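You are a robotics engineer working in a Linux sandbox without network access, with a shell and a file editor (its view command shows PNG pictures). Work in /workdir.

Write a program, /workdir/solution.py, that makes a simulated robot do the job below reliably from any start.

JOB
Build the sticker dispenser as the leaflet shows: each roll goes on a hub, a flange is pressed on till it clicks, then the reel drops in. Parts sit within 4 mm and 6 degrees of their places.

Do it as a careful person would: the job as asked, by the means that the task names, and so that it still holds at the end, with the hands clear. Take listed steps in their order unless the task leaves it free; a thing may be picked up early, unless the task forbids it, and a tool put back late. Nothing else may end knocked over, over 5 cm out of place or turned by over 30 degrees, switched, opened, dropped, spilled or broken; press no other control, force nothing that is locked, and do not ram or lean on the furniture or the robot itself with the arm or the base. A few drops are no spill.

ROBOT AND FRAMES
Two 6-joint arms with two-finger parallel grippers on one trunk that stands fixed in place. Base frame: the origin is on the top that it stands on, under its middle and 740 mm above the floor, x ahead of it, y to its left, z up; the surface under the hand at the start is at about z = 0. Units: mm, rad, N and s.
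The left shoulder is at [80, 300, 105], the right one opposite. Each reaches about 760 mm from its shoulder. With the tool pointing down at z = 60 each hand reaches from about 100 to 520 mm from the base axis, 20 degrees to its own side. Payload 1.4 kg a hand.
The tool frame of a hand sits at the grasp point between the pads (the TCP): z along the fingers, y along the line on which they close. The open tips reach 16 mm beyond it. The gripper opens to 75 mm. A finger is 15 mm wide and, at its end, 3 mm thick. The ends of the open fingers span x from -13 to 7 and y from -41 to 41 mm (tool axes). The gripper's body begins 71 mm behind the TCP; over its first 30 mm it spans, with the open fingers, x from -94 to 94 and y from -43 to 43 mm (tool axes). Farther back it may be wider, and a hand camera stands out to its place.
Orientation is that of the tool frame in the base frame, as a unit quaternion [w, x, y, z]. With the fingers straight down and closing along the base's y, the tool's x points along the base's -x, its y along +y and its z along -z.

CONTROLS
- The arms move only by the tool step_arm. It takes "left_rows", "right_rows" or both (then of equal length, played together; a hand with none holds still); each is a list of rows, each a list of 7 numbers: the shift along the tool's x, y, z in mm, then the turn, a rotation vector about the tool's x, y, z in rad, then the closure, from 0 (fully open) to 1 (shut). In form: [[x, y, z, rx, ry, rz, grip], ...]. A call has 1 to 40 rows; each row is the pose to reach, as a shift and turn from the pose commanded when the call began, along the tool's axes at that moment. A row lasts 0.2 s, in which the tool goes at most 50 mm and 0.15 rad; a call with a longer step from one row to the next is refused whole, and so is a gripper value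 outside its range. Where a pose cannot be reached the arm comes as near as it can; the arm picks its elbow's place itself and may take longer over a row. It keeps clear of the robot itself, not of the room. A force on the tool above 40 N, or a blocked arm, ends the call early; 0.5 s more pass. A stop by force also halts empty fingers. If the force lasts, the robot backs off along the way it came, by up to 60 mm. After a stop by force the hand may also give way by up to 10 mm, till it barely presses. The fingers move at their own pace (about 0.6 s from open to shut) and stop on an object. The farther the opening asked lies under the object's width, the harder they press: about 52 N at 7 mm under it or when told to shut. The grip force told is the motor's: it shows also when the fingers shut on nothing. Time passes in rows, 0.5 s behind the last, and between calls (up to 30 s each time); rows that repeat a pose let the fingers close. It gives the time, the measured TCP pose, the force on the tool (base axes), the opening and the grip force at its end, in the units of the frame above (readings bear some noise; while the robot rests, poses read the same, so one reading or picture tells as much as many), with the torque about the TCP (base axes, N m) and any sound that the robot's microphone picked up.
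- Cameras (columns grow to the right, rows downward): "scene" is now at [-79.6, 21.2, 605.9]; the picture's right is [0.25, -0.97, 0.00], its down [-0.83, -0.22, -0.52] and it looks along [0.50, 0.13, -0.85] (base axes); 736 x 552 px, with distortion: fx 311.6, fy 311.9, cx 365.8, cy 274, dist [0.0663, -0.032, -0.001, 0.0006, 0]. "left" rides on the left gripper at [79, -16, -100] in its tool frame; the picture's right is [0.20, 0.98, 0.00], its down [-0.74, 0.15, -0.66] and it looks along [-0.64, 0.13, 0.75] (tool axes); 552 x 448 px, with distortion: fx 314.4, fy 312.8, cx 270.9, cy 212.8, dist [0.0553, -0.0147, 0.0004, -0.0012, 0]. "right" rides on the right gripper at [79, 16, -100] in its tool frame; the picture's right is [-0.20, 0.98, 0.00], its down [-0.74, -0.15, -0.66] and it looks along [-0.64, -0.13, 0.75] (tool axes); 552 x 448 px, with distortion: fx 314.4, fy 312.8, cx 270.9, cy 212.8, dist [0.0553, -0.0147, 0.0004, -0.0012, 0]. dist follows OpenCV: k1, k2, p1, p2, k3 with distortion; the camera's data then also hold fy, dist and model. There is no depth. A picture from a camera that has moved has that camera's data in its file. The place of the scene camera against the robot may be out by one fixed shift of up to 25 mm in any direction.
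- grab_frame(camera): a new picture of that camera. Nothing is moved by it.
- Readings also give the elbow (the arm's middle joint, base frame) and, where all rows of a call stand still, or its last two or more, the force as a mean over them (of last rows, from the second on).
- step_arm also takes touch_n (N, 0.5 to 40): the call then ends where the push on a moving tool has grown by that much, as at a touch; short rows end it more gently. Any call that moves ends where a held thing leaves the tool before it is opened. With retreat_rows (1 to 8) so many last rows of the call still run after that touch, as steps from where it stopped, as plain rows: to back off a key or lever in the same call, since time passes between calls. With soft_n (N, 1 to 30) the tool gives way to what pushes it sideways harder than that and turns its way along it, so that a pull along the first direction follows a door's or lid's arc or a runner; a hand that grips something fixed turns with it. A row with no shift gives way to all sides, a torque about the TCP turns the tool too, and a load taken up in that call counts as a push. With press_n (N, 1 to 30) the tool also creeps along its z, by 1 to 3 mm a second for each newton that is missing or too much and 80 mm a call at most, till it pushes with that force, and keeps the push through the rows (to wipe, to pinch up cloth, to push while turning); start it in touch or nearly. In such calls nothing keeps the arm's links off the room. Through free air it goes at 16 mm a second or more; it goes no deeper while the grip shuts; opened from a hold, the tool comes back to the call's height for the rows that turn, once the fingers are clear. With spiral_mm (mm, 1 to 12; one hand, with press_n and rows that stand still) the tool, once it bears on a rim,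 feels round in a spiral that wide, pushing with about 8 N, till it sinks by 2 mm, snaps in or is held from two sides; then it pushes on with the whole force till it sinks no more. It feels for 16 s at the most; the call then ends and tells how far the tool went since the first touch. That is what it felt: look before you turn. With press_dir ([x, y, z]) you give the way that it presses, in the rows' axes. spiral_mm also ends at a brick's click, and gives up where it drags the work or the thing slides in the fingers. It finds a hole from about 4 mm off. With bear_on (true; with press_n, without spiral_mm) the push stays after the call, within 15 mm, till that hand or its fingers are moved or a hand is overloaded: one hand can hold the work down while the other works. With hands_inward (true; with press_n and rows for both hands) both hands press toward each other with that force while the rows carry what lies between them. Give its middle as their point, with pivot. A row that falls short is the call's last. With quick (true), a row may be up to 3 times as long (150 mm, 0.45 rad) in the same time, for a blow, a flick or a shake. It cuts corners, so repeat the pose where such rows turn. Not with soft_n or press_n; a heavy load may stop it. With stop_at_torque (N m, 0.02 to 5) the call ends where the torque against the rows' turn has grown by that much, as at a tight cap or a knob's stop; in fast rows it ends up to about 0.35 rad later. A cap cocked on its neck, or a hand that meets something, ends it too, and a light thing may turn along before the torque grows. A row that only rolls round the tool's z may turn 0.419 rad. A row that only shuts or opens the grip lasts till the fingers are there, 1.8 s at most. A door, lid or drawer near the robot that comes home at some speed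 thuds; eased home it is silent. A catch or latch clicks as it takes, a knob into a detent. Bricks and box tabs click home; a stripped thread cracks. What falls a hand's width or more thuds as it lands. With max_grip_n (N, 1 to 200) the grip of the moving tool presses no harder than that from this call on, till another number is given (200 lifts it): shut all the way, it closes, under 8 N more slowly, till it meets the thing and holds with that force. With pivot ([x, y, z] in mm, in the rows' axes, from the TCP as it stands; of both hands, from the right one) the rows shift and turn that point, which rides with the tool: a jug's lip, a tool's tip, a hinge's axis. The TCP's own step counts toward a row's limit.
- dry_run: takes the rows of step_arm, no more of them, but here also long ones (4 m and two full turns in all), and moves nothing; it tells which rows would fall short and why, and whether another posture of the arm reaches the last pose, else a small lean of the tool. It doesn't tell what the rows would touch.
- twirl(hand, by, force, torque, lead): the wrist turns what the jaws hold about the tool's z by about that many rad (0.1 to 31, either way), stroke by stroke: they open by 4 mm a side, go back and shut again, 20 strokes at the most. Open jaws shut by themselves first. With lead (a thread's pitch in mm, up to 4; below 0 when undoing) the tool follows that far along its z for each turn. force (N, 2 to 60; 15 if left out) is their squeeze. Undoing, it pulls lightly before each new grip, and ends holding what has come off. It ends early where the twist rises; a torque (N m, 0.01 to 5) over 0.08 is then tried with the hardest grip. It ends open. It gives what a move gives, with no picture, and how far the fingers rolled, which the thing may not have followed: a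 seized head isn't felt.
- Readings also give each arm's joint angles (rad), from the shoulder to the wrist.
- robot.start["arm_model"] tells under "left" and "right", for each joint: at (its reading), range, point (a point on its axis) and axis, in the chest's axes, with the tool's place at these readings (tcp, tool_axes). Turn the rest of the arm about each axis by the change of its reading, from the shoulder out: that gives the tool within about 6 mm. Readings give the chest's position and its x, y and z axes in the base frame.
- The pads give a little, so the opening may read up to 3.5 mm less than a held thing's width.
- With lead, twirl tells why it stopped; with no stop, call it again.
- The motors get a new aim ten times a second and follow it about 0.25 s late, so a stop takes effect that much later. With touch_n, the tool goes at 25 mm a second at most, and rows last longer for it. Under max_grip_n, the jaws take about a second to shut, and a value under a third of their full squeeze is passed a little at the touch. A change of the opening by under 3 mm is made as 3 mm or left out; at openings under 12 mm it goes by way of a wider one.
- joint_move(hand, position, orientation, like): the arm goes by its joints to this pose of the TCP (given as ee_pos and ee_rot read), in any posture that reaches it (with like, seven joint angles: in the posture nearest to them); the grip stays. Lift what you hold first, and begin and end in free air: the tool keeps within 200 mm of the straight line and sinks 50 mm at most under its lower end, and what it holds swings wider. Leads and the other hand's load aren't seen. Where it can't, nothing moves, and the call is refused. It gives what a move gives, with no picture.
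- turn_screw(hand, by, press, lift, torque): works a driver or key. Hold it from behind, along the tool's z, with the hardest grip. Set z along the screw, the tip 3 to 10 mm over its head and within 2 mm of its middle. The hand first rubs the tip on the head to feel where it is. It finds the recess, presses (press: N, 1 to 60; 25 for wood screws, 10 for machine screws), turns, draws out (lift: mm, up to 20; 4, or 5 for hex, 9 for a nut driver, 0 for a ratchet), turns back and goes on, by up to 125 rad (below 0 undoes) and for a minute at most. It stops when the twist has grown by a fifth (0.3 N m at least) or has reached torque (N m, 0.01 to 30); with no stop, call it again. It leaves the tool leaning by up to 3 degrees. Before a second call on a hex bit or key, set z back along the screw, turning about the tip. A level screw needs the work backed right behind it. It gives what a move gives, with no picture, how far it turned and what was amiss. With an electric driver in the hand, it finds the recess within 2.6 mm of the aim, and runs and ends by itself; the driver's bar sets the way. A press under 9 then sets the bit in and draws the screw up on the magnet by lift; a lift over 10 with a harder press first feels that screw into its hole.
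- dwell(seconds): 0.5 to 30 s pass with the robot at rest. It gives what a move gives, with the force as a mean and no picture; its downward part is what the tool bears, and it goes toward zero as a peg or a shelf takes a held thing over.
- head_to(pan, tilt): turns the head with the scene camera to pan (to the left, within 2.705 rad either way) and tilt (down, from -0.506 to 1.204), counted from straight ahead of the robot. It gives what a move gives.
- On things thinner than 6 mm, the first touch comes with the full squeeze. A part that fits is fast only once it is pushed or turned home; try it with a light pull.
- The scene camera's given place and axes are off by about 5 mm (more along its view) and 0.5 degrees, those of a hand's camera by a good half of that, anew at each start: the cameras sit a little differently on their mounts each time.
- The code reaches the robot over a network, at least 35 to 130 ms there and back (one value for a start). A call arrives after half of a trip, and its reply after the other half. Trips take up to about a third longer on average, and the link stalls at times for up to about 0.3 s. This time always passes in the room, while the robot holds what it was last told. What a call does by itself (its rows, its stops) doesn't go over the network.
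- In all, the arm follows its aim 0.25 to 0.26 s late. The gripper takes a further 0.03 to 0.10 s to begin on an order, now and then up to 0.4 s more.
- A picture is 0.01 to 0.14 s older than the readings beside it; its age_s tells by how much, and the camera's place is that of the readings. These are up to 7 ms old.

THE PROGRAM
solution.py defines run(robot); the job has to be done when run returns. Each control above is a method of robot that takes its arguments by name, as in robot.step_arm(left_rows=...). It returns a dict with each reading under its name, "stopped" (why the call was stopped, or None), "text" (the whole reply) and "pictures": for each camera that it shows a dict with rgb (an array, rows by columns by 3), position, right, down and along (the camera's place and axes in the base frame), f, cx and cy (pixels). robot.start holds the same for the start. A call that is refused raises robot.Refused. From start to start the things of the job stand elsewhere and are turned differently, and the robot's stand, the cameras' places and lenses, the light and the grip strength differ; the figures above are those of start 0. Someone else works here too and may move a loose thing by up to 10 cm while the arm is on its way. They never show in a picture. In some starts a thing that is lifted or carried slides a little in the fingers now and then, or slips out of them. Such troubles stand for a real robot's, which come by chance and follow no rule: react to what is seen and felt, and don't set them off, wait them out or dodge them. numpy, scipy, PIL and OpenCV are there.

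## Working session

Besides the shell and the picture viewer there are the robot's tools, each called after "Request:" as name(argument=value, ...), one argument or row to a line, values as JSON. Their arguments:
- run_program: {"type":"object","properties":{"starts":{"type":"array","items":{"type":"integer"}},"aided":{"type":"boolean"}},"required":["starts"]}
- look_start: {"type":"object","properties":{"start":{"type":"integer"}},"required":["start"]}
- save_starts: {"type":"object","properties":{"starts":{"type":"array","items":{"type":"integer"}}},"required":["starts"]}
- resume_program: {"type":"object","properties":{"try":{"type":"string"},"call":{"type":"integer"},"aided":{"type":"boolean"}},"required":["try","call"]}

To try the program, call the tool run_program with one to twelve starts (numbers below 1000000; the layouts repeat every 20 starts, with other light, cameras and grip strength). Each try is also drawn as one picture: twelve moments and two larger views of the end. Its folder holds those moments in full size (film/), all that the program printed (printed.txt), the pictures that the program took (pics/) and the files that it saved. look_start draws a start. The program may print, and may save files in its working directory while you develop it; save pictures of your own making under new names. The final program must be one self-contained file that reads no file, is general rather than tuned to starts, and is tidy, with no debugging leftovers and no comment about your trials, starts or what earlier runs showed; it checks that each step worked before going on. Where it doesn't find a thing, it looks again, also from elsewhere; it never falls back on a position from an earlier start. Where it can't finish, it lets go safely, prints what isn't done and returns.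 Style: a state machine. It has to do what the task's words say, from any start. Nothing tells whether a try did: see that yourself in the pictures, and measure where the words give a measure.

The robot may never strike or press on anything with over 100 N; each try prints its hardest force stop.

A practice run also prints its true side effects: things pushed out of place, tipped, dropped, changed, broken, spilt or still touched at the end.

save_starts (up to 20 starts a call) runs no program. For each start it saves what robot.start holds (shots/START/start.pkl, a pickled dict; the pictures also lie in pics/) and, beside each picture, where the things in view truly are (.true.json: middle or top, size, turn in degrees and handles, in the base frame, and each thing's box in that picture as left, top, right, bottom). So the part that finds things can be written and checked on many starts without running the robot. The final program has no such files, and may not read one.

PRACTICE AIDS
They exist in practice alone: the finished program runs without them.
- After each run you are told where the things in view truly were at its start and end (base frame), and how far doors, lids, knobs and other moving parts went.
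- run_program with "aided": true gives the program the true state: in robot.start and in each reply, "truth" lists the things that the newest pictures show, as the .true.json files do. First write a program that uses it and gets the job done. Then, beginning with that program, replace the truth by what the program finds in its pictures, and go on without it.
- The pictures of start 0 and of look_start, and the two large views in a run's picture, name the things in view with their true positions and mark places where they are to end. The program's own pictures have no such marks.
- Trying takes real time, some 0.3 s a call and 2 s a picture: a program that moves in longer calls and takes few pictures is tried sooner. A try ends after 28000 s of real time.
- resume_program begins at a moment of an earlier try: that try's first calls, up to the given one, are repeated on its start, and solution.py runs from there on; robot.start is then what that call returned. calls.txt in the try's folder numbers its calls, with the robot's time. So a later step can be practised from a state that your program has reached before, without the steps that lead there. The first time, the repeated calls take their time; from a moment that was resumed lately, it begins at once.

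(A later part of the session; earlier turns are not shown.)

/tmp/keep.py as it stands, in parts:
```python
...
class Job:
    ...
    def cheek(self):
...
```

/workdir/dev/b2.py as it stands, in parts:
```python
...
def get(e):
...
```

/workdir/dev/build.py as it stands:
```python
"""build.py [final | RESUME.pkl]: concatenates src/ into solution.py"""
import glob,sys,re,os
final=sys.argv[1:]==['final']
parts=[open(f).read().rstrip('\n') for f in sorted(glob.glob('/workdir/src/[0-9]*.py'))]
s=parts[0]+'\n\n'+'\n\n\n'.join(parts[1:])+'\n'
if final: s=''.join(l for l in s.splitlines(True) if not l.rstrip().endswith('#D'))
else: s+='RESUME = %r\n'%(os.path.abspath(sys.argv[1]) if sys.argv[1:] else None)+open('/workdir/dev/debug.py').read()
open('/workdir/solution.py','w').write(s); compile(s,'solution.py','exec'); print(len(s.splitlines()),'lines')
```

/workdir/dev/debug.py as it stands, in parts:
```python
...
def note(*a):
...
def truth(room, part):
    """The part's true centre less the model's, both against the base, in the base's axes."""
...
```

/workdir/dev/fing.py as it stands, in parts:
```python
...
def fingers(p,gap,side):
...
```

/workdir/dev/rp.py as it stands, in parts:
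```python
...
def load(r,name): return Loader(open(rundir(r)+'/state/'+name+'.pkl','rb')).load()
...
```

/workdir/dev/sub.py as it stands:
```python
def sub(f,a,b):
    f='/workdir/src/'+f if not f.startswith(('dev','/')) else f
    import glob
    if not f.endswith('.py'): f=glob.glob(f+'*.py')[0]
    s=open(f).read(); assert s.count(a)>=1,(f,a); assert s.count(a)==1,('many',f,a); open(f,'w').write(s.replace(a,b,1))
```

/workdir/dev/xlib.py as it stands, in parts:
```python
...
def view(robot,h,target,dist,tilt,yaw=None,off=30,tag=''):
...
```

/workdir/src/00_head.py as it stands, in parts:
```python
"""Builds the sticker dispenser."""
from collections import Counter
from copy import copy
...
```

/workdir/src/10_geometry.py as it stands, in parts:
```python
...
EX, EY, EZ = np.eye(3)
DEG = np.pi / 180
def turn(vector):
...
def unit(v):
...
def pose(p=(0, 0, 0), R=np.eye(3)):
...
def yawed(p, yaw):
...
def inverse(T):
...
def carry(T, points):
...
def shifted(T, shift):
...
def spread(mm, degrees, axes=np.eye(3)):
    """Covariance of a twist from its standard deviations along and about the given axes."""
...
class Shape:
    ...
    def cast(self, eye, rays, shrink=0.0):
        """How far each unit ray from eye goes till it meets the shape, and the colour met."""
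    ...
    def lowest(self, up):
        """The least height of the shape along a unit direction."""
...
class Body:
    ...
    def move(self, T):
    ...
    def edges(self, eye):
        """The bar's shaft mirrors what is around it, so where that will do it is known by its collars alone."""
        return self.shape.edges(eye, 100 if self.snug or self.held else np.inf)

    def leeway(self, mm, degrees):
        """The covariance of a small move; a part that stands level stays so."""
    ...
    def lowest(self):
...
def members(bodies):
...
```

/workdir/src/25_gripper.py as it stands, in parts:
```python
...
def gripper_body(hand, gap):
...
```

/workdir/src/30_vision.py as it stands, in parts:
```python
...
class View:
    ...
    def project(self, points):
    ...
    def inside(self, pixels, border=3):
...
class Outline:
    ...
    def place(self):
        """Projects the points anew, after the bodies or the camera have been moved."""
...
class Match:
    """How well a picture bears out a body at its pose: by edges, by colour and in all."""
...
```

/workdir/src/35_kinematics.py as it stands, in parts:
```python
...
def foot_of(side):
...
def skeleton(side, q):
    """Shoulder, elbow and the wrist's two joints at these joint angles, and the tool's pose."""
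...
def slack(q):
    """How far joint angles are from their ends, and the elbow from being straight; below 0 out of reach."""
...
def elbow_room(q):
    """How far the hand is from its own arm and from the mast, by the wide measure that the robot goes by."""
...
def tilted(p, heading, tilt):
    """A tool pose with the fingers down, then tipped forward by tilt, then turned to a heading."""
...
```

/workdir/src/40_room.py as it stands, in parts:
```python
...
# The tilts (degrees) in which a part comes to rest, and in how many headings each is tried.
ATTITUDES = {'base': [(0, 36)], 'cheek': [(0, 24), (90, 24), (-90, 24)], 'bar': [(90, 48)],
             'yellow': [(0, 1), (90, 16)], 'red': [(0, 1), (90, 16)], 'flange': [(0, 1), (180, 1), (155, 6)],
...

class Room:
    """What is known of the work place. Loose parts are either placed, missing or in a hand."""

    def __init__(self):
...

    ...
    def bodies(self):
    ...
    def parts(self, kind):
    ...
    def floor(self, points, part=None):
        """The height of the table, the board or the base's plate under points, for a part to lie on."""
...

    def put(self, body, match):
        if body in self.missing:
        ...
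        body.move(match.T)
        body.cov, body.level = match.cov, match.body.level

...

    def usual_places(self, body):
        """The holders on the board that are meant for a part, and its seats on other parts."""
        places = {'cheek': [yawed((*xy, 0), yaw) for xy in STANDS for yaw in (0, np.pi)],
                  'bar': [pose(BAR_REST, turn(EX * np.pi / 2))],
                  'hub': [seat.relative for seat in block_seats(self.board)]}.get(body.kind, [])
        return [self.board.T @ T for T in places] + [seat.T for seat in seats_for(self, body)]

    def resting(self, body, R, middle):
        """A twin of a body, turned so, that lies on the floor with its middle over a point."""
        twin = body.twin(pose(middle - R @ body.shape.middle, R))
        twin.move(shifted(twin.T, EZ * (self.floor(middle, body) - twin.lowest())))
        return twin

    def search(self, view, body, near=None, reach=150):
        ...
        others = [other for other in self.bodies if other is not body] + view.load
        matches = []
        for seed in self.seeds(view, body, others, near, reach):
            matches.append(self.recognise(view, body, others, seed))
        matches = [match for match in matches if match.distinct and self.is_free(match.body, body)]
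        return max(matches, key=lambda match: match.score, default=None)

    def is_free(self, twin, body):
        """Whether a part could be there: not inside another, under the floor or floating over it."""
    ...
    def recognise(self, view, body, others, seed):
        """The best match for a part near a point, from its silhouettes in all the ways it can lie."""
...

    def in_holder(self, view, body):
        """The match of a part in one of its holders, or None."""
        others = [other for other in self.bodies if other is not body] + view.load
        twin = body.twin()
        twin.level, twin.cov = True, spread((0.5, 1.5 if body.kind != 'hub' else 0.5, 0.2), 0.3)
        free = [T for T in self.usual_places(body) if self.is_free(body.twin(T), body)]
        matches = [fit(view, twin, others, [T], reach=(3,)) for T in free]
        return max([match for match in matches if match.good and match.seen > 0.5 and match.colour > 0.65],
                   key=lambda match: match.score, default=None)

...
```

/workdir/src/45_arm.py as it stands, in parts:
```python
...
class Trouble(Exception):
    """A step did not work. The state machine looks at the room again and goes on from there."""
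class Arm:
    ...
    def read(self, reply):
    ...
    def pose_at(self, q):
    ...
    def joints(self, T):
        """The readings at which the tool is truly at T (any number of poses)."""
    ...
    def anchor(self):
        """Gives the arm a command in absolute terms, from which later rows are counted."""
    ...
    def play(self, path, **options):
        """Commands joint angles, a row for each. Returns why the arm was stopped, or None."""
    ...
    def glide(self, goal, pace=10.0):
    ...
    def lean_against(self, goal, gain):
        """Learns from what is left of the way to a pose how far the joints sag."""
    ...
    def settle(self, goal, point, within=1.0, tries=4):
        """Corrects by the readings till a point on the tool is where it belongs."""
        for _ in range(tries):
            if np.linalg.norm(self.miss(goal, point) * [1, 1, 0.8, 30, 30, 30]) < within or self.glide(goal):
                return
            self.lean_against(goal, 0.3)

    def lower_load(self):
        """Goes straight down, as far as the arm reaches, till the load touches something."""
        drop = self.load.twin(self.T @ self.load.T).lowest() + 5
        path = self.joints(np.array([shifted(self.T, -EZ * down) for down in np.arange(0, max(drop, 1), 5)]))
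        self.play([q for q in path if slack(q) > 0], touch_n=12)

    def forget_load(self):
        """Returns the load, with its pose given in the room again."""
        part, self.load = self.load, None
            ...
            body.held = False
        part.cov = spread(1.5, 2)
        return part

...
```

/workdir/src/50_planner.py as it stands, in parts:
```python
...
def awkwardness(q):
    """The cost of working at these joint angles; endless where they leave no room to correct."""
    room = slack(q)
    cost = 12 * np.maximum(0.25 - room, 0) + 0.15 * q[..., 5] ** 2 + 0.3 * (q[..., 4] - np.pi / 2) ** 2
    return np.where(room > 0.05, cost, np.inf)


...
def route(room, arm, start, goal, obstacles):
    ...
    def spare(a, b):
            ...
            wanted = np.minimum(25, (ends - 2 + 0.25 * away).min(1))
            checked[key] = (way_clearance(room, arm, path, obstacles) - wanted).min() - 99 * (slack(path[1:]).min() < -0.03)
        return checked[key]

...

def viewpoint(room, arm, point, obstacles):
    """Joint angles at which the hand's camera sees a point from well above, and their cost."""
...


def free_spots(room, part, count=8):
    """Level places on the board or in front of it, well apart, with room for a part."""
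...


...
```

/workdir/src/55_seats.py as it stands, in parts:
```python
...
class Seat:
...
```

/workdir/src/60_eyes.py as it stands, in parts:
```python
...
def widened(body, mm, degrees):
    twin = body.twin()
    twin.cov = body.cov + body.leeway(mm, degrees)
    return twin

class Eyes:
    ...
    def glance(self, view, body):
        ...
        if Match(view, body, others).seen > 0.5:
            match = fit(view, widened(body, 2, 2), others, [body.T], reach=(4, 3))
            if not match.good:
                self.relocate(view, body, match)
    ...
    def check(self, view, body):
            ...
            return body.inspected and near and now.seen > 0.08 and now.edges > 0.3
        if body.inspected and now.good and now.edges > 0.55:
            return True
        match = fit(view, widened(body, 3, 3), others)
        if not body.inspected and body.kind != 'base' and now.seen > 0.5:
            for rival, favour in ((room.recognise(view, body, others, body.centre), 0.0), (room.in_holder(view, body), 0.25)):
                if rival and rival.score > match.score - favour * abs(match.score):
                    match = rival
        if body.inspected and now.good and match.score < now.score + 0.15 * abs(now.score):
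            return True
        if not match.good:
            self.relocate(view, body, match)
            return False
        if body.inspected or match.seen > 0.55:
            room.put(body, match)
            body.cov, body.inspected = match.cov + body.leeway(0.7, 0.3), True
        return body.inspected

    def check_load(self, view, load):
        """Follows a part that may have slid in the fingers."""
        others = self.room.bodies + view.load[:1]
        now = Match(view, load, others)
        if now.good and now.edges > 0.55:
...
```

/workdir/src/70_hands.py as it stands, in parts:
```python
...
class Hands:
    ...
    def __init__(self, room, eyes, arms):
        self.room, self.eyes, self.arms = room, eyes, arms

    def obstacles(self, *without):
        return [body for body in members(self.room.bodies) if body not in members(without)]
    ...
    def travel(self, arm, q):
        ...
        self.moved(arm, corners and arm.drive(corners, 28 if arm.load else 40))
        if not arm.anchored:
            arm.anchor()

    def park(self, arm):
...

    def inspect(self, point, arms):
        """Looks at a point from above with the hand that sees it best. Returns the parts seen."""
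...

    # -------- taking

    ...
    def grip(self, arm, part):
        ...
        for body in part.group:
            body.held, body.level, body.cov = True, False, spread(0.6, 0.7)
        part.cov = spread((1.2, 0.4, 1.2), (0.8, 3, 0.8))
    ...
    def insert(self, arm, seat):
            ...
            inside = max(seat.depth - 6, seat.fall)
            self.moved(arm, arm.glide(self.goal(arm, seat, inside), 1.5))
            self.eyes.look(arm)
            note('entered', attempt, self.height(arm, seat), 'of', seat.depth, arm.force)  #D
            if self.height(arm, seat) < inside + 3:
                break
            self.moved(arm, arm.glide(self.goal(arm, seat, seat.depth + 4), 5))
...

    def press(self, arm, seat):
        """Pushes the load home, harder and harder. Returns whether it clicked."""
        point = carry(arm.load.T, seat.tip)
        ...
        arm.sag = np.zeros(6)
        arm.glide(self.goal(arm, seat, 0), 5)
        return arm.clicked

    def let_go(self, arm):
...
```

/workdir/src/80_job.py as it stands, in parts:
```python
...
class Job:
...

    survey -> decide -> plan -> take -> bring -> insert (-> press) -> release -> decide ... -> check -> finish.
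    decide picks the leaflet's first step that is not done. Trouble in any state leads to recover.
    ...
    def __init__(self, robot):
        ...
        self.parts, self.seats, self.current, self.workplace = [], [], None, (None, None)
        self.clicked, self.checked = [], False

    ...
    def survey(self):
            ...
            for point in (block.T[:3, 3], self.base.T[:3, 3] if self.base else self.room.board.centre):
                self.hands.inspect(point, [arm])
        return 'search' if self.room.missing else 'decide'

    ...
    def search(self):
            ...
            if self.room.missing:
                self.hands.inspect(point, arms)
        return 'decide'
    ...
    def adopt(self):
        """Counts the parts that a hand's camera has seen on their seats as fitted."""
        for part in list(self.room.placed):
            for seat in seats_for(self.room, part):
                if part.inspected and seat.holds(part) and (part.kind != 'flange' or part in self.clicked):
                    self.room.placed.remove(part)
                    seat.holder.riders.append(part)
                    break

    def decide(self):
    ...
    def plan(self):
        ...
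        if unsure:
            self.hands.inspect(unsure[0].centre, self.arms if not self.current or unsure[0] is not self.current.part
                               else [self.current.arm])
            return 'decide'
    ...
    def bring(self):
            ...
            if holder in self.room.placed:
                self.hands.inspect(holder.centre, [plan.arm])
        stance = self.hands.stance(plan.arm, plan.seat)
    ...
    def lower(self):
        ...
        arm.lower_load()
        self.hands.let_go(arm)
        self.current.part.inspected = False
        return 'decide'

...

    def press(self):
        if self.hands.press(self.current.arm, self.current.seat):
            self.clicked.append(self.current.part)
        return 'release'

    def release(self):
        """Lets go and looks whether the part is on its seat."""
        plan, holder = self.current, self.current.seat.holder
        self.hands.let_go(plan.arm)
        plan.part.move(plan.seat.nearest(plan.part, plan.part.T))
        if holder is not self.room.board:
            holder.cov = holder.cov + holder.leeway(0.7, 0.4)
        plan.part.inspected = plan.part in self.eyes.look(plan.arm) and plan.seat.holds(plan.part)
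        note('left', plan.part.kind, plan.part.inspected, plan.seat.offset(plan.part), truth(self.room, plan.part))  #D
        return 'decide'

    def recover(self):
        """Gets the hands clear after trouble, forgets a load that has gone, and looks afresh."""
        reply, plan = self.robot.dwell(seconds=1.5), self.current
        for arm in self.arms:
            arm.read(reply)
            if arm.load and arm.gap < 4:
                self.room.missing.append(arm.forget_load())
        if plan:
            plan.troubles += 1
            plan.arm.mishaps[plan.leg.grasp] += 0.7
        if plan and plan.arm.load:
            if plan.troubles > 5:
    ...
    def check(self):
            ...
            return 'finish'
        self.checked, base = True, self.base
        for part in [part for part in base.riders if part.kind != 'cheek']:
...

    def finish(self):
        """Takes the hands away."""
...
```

```bash
cd /workdir && cat > /tmp/e2.py <<'E'
exec(open('/workdir/dev/sub.py').read())
# ---- planner
sub('50','''    room = slack(q)
    cost = 12 * np.maximum(0.25 - room, 0) + 0.15 * q[..., 5] ** 2 + 0.3 * (q[..., 4] - np.pi / 2) ** 2
    return np.where(room > 0.05, cost, np.inf)''','''    room, cramped = slack(q), 30 - elbow_room(q)
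    cost = 12 * np.maximum(0.25 - room, 0) + 0.15 * q[..., 5] ** 2 + 0.3 * (q[..., 4] - np.pi / 2) ** 2
    return np.where((room > 0.05) & (cramped < 22), cost + 0.2 * np.maximum(cramped, 0), np.inf)''')
sub('50','''            checked[key] = (way_clearance(room, arm, path, obstacles) - wanted).min() - 99 * (slack(path[1:]).min() < -0.03)
''','''            barred = slack(path[1:]).min() < -0.03 or elbow_room(path[1:]).min() < -5
            checked[key] = (way_clearance(room, arm, path, obstacles) - wanted).min() - 99 * barred
''')
s=open('src/50_planner.py').read()
a=s.index('def viewpoint('); b=s.index('def free_spots(')
s=s[:a]+'''def hidden_share(eye, marks, bodies):
    """The share of some points that bodies hide from an eye."""
    far, rays = np.linalg.norm(marks - eye, axis=1), unit(marks - eye)
    hits = [body.shape.cast(carry(inverse(body.T), eye), rays @ body.T[:3, :3])[0] for body in bodies]
    return np.mean(np.min(hits, axis=0) < far - 4)


def viewpoint(room, arm, marks, own, used):
    """Joint angles at which the hand's camera sees some points best from well above, and their cost.

    The points are those of the own bodies. Places from which the camera has looked before are avoided.
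    """
    point, obstacles = marks.mean(0), members(room.bodies) + room.posts
    heading = np.arctan2(*(point - foot_of(arm.side))[1::-1])
    poses, costs = [], []
    for away, tilt, off, roll in product((215, 260, 330), range(-15, 50, 15), (20, 32), (0, -35, 35, -70, 70)):
        R = tilted(point, heading, tilt * DEG)[:3, :3] @ turn(EZ * roll * DEG)
        ray = R @ [-np.sin(off * DEG), 0.15 * arm.side * np.sin(off * DEG), np.cos(off * DEG)]
        T = pose(point - away * ray - R @ arm.mount[:3, 3], R)
        seen = carry(inverse(T @ arm.mount), marks)
        cut = (abs(seen[:, :2]) > seen[:, 2:] * (0.78, 0.62)).any(1).mean()
        stale = sum(np.linalg.norm(point - away * ray - eye) < 70 for eye in used)
        poses.append(T)
        costs.append(away / 60 + 3 * abs(ray[2] + 0.8) + 5 * cut + 2 * stale + 99 * (T[2, 3] < 135))
    angles = arm.joints(np.array(poses))
    costs, best = np.array(costs) + awkwardness(angles), (None, 50)
    for k in np.argsort(costs)[:50]:
        if costs[k] < best[1]:
            hand = [body.twin(poses[k] @ body.T) for body in [gripper_body(arm.name, arm.gap if arm.load else OPEN), arm.load] if body]
            screens = [body for body in obstacles if body not in members(own)] + members(hand)
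            cost = costs[k] + 5 * hidden_share((poses[k] @ arm.mount)[:3, 3], marks, screens)
            if cost < best[1] and way_clearance(room, arm, [angles[k]], obstacles)[0] > 22:
                best = (angles[k], cost)
    return best


'''+s[b:]
open('src/50_planner.py','w').write(s)

# ---- seats and holders
sub('40','''    def usual_places(self, body):
        """The holders on the board that are meant for a part, and its seats on other parts."""
        places = {'cheek': [yawed((*xy, 0), yaw) for xy in STANDS for yaw in (0, np.pi)],
                  'bar': [pose(BAR_REST, turn(EX * np.pi / 2))],
                  'hub': [seat.relative for seat in block_seats(self.board)]}.get(body.kind, [])
        return [self.board.T @ T for T in places] + [seat.T for seat in seats_for(self, body)]
''','''    def usual_places(self, body):
        """The holders on the board that are meant for a part, and its seats on other parts.

        The bar may also lie in its notches with either collar up on a cheek.
        """
        places = {'cheek': [yawed((*xy, 0), yaw) for xy in STANDS for yaw in (0, np.pi)],
                  'bar': [pose(BAR_REST, turn(EX * np.pi / 2))],
                  'hub': [seat.relative for seat in block_seats(self.board)]}.get(body.kind, [])
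        seats = [seat.T for seat in seats_for(self, body)]
        if body.kind == 'bar':
            seats += [T @ pose((-5.5, 0, 7 * s), turn(EY * s * 3.6 * DEG)) for T in seats for s in (-1, 1)]
        return [self.board.T @ T for T in places] + seats
''')
sub('40','''        twin = body.twin()
        twin.level, twin.cov = True, spread((0.5, 1.5 if body.kind != 'hub' else 0.5, 0.2), 0.3)
        free = [T for T in self.usual_places(body) if self.is_free(body.twin(T), body)]
        matches = [fit(view, twin, others, [T], reach=(3,)) for T in free]
        return''','''        matches = []
        for twin in [body.twin(T) for T in self.usual_places(body)]:
            if self.is_free(twin, body) and view.inside(view.project(twin.centre), -60):
                twin.level = twin.snug = True
                twin.cov = spread(PLAY.get(body.kind, (0.8, 0.8, 0.3)), 0.3, twin.T[:3, :3])
                matches.append(fit(view, twin, others, reach=(3,)))
        return''')
sub('40','''ATTITUDES =''','''ATTITUDES =''')
sub('40','''

class Room:''','''
# How far parts shift in their holders, along their own axes.
PLAY = {'cheek': (0.7, 1.2, 0.2), 'hub': (0.5, 0.5, 0.6), 'bar': (0.4, 0.4, 4)}


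class Room:''')
sub('40','''body.cov, body.level = match.cov, match.body.level''','''body.cov, body.level, body.snug = match.cov, match.body.level, match.body.snug''')
sub('40','''        twin.move(shifted(twin.T, EZ * (self.floor(middle, body) - twin.lowest())))
''','''        twin.move(shifted(twin.T, EZ * (self.floor(middle, body) - twin.lowest())))
        twin.snug = False
''')
E
python3 /tmp/e2.py; python3 - <<'E'
exec(open('/workdir/dev/common.py').read())
T=pose((0,-30,39.5),turn(EY*np.pi/2))
for s in (-1,1):
    A=T@pose((-5.5,0,7*s),turn(EY*s*3.6*DEG)); print(s,carry(A,[(0,0,-97),(0,0,0),(0,0,97)]))
E
```

```text
-1 [[-103.81  -30.     38.91]
 [  -7.    -30.     45.  ]
 [  89.81  -30.     51.09]]
1 [[-89.81 -30.    51.09]
 [  7.   -30.    45.  ]
 [103.81 -30.    38.91]]
```

```bash
cd /workdir && cat > /tmp/e3.py <<'E'
exec(open('/workdir/dev/sub.py').read())
sub('10','100 if self.snug or self.held else np.inf','100 if self.snug else np.inf')
sub('10','''"""The bar's shaft mirrors what is around it, so where that will do it is known by its collars alone."""''','''"""The bar's shaft mirrors what is around it, so in a holder it is known by its collars alone."""''')
# ---- eyes
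sub('60','''    twin.cov = body.cov + body.leeway(mm, degrees)
''','''    twin.cov, twin.snug = body.cov + body.leeway(mm, degrees), False
''')
sub('60','''        if body.inspected and now.good and now.edges > 0.55:
            return True
        match = fit(view, widened(body, 3, 3), others)
        if not body.inspected and body.kind != 'base' and now.seen > 0.5:
            for rival, favour in ((room.recognise(view, body, others, body.centre), 0.0), (room.in_holder(view, body), 0.25)):
                if rival and rival.score > match.score - favour * abs(match.score):
                    match = rival
        if body.inspected and now.good and match.score < now.score + 0.15 * abs(now.score):
            return True
        if not match.good:
            self.relocate(view, body, match)
            return False
        if body.inspected or match.seen > 0.55:
            room.put(body, match)
            body.cov, body.inspected = match.cov + body.leeway(0.7, 0.3), True
        return body.inspected
''','''        if body.inspected and now.good and (body.snug or now.edges > 0.55):
            return True
        match = self.refit(view, body, others, thorough=now.seen > 0.5 and body.kind != 'base')
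        if body.inspected and now.good and match.score < now.score + 0.15 * abs(now.score):
            return True
        if not match.good:
            self.relocate(view, body, match)
            return False
        if match.seen < 0.55 and (body.snug or not body.inspected):
            return False
        room.put(body, match)
        body.cov, body.inspected = match.cov + body.leeway(0.7, 0.3), True
        return True

    def refit(self, view, body, others, thorough):
        """The best match for a part about where it was; if thorough, also lying otherwise or in a holder."""
        snug = thorough and self.room.in_holder(view, body, body.centre)
        if snug and body.kind == 'bar':
            return snug
        matches = [fit(view, widened(body, 3, 3), others)]
        if thorough and not body.inspected:
            matches.append(self.room.recognise(view, body, others, body.centre))
        free = max(matches, key=lambda match: match.score)
        return snug if snug and snug.score > free.score - 0.25 * abs(free.score) else free
''')
sub('60','''        others = self.room.bodies + view.load[:1]
        now''','''        if load.kind == 'bar':
            return False
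        others = self.room.bodies + view.load[:1]
        now''')
sub('60','''"""Follows a part that may have slid in the fingers."""''','''"""Follows a part that may have slid in the fingers; of the bar too little is seen for that."""''')
sub('60','''            match = fit(view, widened(body, 2, 2), others, [body.T], reach=(4, 3))
            if not match.good:''','''            match = fit(view, widened(body, 2, 2), others, [body.T], reach=(4, 3))
            if not match.good:''')
sub('40','''    def in_holder(self, view, body):
        """The match of a part in one of its holders, or None."""''','''    def in_holder(self, view, body, near=None):
        """The match of a part in one of its holders, anywhere or near a point, or None."""''')
sub('40','''            if self.is_free(twin, body) and view.inside(view.project(twin.centre), -60):''','''            if (near is None or np.linalg.norm(twin.centre - near) < 40) and view.inside(view.project(twin.centre), -60) \\
                    and self.is_free(twin, body):''')
# ---- arm
sub('45','''        """Corrects by the readings till a point on the tool is where it belongs."""
        for _ in range(tries):
            if np.linalg.norm(self.miss(goal, point) * [1, 1, 0.8, 30, 30, 30]) < within or self.glide(goal):
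                return
            self.lean_against(goal, 0.3)
''','''        """Corrects by the readings till a point on the tool is where it belongs."""
        for _ in range(tries):
            if np.linalg.norm(self.miss(goal, point) * [1, 1, 0.8, 30, 30, 30]) < within:
                return
            if self.glide(goal) or np.linalg.norm(self.miss(goal, point)[:3]) > 9:
                raise Trouble('the %s hand does not get to its place' % self.name)
            self.lean_against(goal, 0.3)

    def feel_round(self, down):
        """Lets the load feel in a spiral for the hole on whose rim it bears."""
        self.read(self.robot.step_arm(**{self.name + '_rows': [[0, 0, 0, 0, 0, 0, self.closure]] * 2}, press_n=8,
                                      spiral_mm=4, press_dir=(down @ skeleton(self.side, self.q)[1][:3, :3]).tolist()))
        self.aim, self.anchored, self.sag = self.q, False, np.zeros(6)
''')
sub('45','''        self.play([q for q in path if slack(q) > 0], touch_n=12)''','''        self.play(self.rows(self.aim, self.q, 10) + [q for q in path if slack(q) > 0], touch_n=12)''')
# ---- hands
sub('70','''        self.room, self.eyes, self.arms = room, eyes, arms
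''','''        self.room, self.eyes, self.arms = room, eyes, arms
        self.in_vain = defaultdict(list)
''')
sub('00','import Counter','import Counter, defaultdict')
sub('70','''        if not arm.anchored:
            arm.anchor()
''','''        if np.linalg.norm(arm.miss(arm.pose_at(q), PADS)[:3]) > 30:
            raise Trouble('the %s arm is held back' % arm.name)
        if not arm.anchored:
            arm.anchor()
''')
s=open('src/70_hands.py').read()
a=s.index('    def inspect('); b=s.index('    # -------- taking')
s=s[:a]+'''    def look_at(self, marks, arms, own=(), used=()):
        """Looks at some points from above with the hand that sees them best. Returns the camera's place."""
        views = [(*viewpoint(self.room, arm, np.atleast_2d(marks), own, used), arm) for arm in arms]
        q, _, arm = min(views, key=lambda entry: entry[1])
        if q is not None:
            arm.closure = arm.closure if arm.load else 0.0
            self.travel(arm, q)
            self.eyes.look(arm)
        return (arm.T @ arm.mount)[:3, 3]

    def inspect(self, part, arms):
        """Looks at a part, from elsewhere than the times when that did not settle where it is."""
        marks = carry(part.T, part.shape.points[::len(part.shape.points) // 25])
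        self.in_vain[part].append(self.look_at(marks, arms, [part], self.in_vain[part]))
        if part.inspected:
            del self.in_vain[part]

'''+s[b:]
open('src/70_hands.py','w').write(s)
sub('70','''            body.held, body.level, body.cov = True, False, spread(0.6, 0.7)''','''            body.held, body.level, body.snug, body.cov = True, False, False, spread(0.6, 0.7)''')
sub('70','''            self.moved(arm, arm.glide(self.goal(arm, seat, inside), 1.5))
            self.eyes.look(arm)
''','''            self.moved(arm, arm.glide(self.goal(arm, seat, inside), 1.5))
            if attempt and seat.play < 0.55 and self.height(arm, seat) > inside + 3:
                arm.feel_round(-seat.holder.axis)
            self.eyes.look(arm)
''')
# ---- job
sub('80','''                self.hands.inspect(point, [arm])
        return 'search' if''','''                self.hands.look_at(point + 20 * EZ, [arm])
        return 'search' if''')
sub('80','''                self.hands.inspect(point, arms)''','''                self.hands.look_at(point, arms)''')
sub('80','''                if part.inspected and seat.holds(part) and (part.kind != 'flange' or part in self.clicked):
                    self.room.placed.remove(part)
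                    seat.holder.riders.append(part)
                    break
''','''                if part.inspected and part.kind != 'flange' and seat.holds(part):
                    self.room.attach(part, seat.holder)
                    break
''')
sub('40','''    def put(self, body, match):''','''    def attach(self, part, holder):
        self.placed.remove(part)
        holder.riders.append(part)

    def detach(self, part, holder):
        holder.riders.remove(part)
        self.placed.append(part)
        part.inspected, part.cov = False, spread(1.5, 1.5)

    def put(self, body, match):''')
sub('80','''        """Counts the parts that a hand's camera has seen on their seats as fitted."""''','''        """Counts the parts that a hand's camera has seen on their seats as fitted; a flange has to click instead."""''')
sub('80','''            self.hands.inspect(unsure[0].centre, self.arms if not self.current or unsure[0] is not self.current.part
                               else [self.current.arm])''','''            self.hands.inspect(unsure[0], self.arms if not self.current or unsure[0] is not self.current.part
                               or unsure[0] in self.hands.in_vain else [self.current.arm])''')
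sub('80','''self.hands.inspect(holder.centre, [plan.arm])''','''self.hands.inspect(holder, [plan.arm])''')
s=open('src/80_job.py').read()
a=s.index('    def press('); b=s.index('    def recover(')
s=s[:a]+'''    def press(self):
        self.hands.press(self.current.arm, self.current.seat)
        return 'release'

    def release(self):
        """Lets go of the load. A flange that has clicked is from then on one with its hub."""
        plan, holder = self.current, self.current.seat.holder
        self.hands.let_go(plan.arm)
        plan.part.move(plan.seat.nearest(plan.part, plan.part.T))
        if holder is not self.room.board:
            holder.cov = holder.cov + holder.leeway(0.7, 0.4)
        if holder.kind == 'hub' and plan.part.kind == 'flange' and plan.arm.clicked:
            self.room.attach(plan.part, holder)
        self.eyes.look(plan.arm)
        self.doubtful = [plan.part]
        return 'verify'

    def verify(self):
        """Looks at parts till it is clear whether they are on their seats."""
        for part in self.doubtful:
            for arms in ([self.current.arm], self.arms):
                if part in self.room.placed and not part.inspected:
                    self.hands.inspect(part, arms)
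            note('left', part.kind, part.inspected, part.snug, *[np.array(s.offset(part)) for s in seats_for(self.room, part)], truth(self.room, part))  #D
        return 'decide'

'''+s[b:]
a=s.index('        self.checked, base = True'); b=s.index('    def finish(')
s=s[:a]+'''        self.checked, self.doubtful = True, [part for part in self.base.riders if part.kind != 'cheek']
        for part in self.doubtful:
            self.room.detach(part, self.base)
        return 'verify'

'''+s[b:]
open('src/80_job.py','w').write(s)
sub('80','self.clicked, self.checked = [], False','self.doubtful, self.checked = [], False')
sub('80','''        self.hands.let_go(arm)
        self.current.part.inspected = False
''','''        self.hands.let_go(arm)
''')
sub('45','''        part.cov = spread(1.5, 2)
''','''        part.cov, part.inspected = spread(1.5, 2), False
''')
sub('70','''        """Pushes the load home, harder and harder. Returns whether it clicked."""''','''        """Pushes the load home, harder and harder, till it clicks."""''')
sub('70','''        arm.glide(self.goal(arm, seat, 0), 5)
        return arm.clicked
''','''        arm.glide(self.goal(arm, seat, 0), 5)
''')
sub('80','''reply, plan = self.robot.dwell(seconds=1.5), self.current''','''reply, plan = self.robot.dwell(seconds=3), self.current''')
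sub('80','''if arm.load and arm.gap < 4:''','''if arm.load and arm.gap < 1.5:''')
sub('80','''    survey -> decide -> plan -> take -> bring -> insert (-> press) -> release -> decide ... -> check -> finish.''','''    survey -> decide -> plan -> take -> bring -> insert (-> press) -> release -> verify -> decide ... -> check -> finish.''')
E
python3 /tmp/e3.py && python3 dev/build.py && cat > /tmp/t.py <<'E'
exec(open('/workdir/dev/b2.py').read().split("if __name__")[0])
rows=[]
for e in D:
    v,bar,others=get(e)
    room=Room(); room.board=others[0]; room.placed=[b for b in others[1:] if not b.held]
    now=Match(v,bar,others)
    if now.seen<0.5 or np.linalg.norm(bar.centre-v.centre)>400: continue
    t=bar.twin(); t.level=t.snug=True; t.cov=spread(PLAY['bar'],0.3,t.T[:3,:3]); f=fit(v,t,others,reach=(3,))
    m=room.in_holder(v,bar,bar.centre)
    rows.append((now.seen,np.linalg.norm(bar.centre-v.centre),f.seen,f.edges,f.colour,m is not None,(f.body.centre-bar.centre)@bar.axis,np.sqrt(f.cov[1,1])))
rows=np.array(rows); np.set_printoptions(precision=2); print(len(rows),rows[:,5].mean()); print(rows[rows[:,5]==0]); print(np.percentile(rows[rows[:,5]>0],[0,10,50,90,100],axis=0))
E
python3 /tmp/t.py
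```

```text
2489 lines
65 0.9538461538461539
[[  1.   397.39   1.     0.47   0.62   0.    -0.54   0.98]
 [  0.54 364.18   0.54   0.34   0.61   0.     0.47   0.66]
 [  0.54 365.31   0.54   0.34   0.56   0.     0.33   0.66]]
[[  0.5  237.21   0.51   0.26   0.68   1.    -1.15   0.36]
 [  0.55 263.94   0.54   0.4    0.72   1.    -0.26   0.41]
 [  0.73 314.96   0.73   0.46   0.8    1.     0.05   0.6 ]
 [  1.   384.92   1.     0.54   0.86   1.     0.24   0.93]
 [  1.   399.84   1.     0.64   0.93   1.     0.94   1.94]]
```

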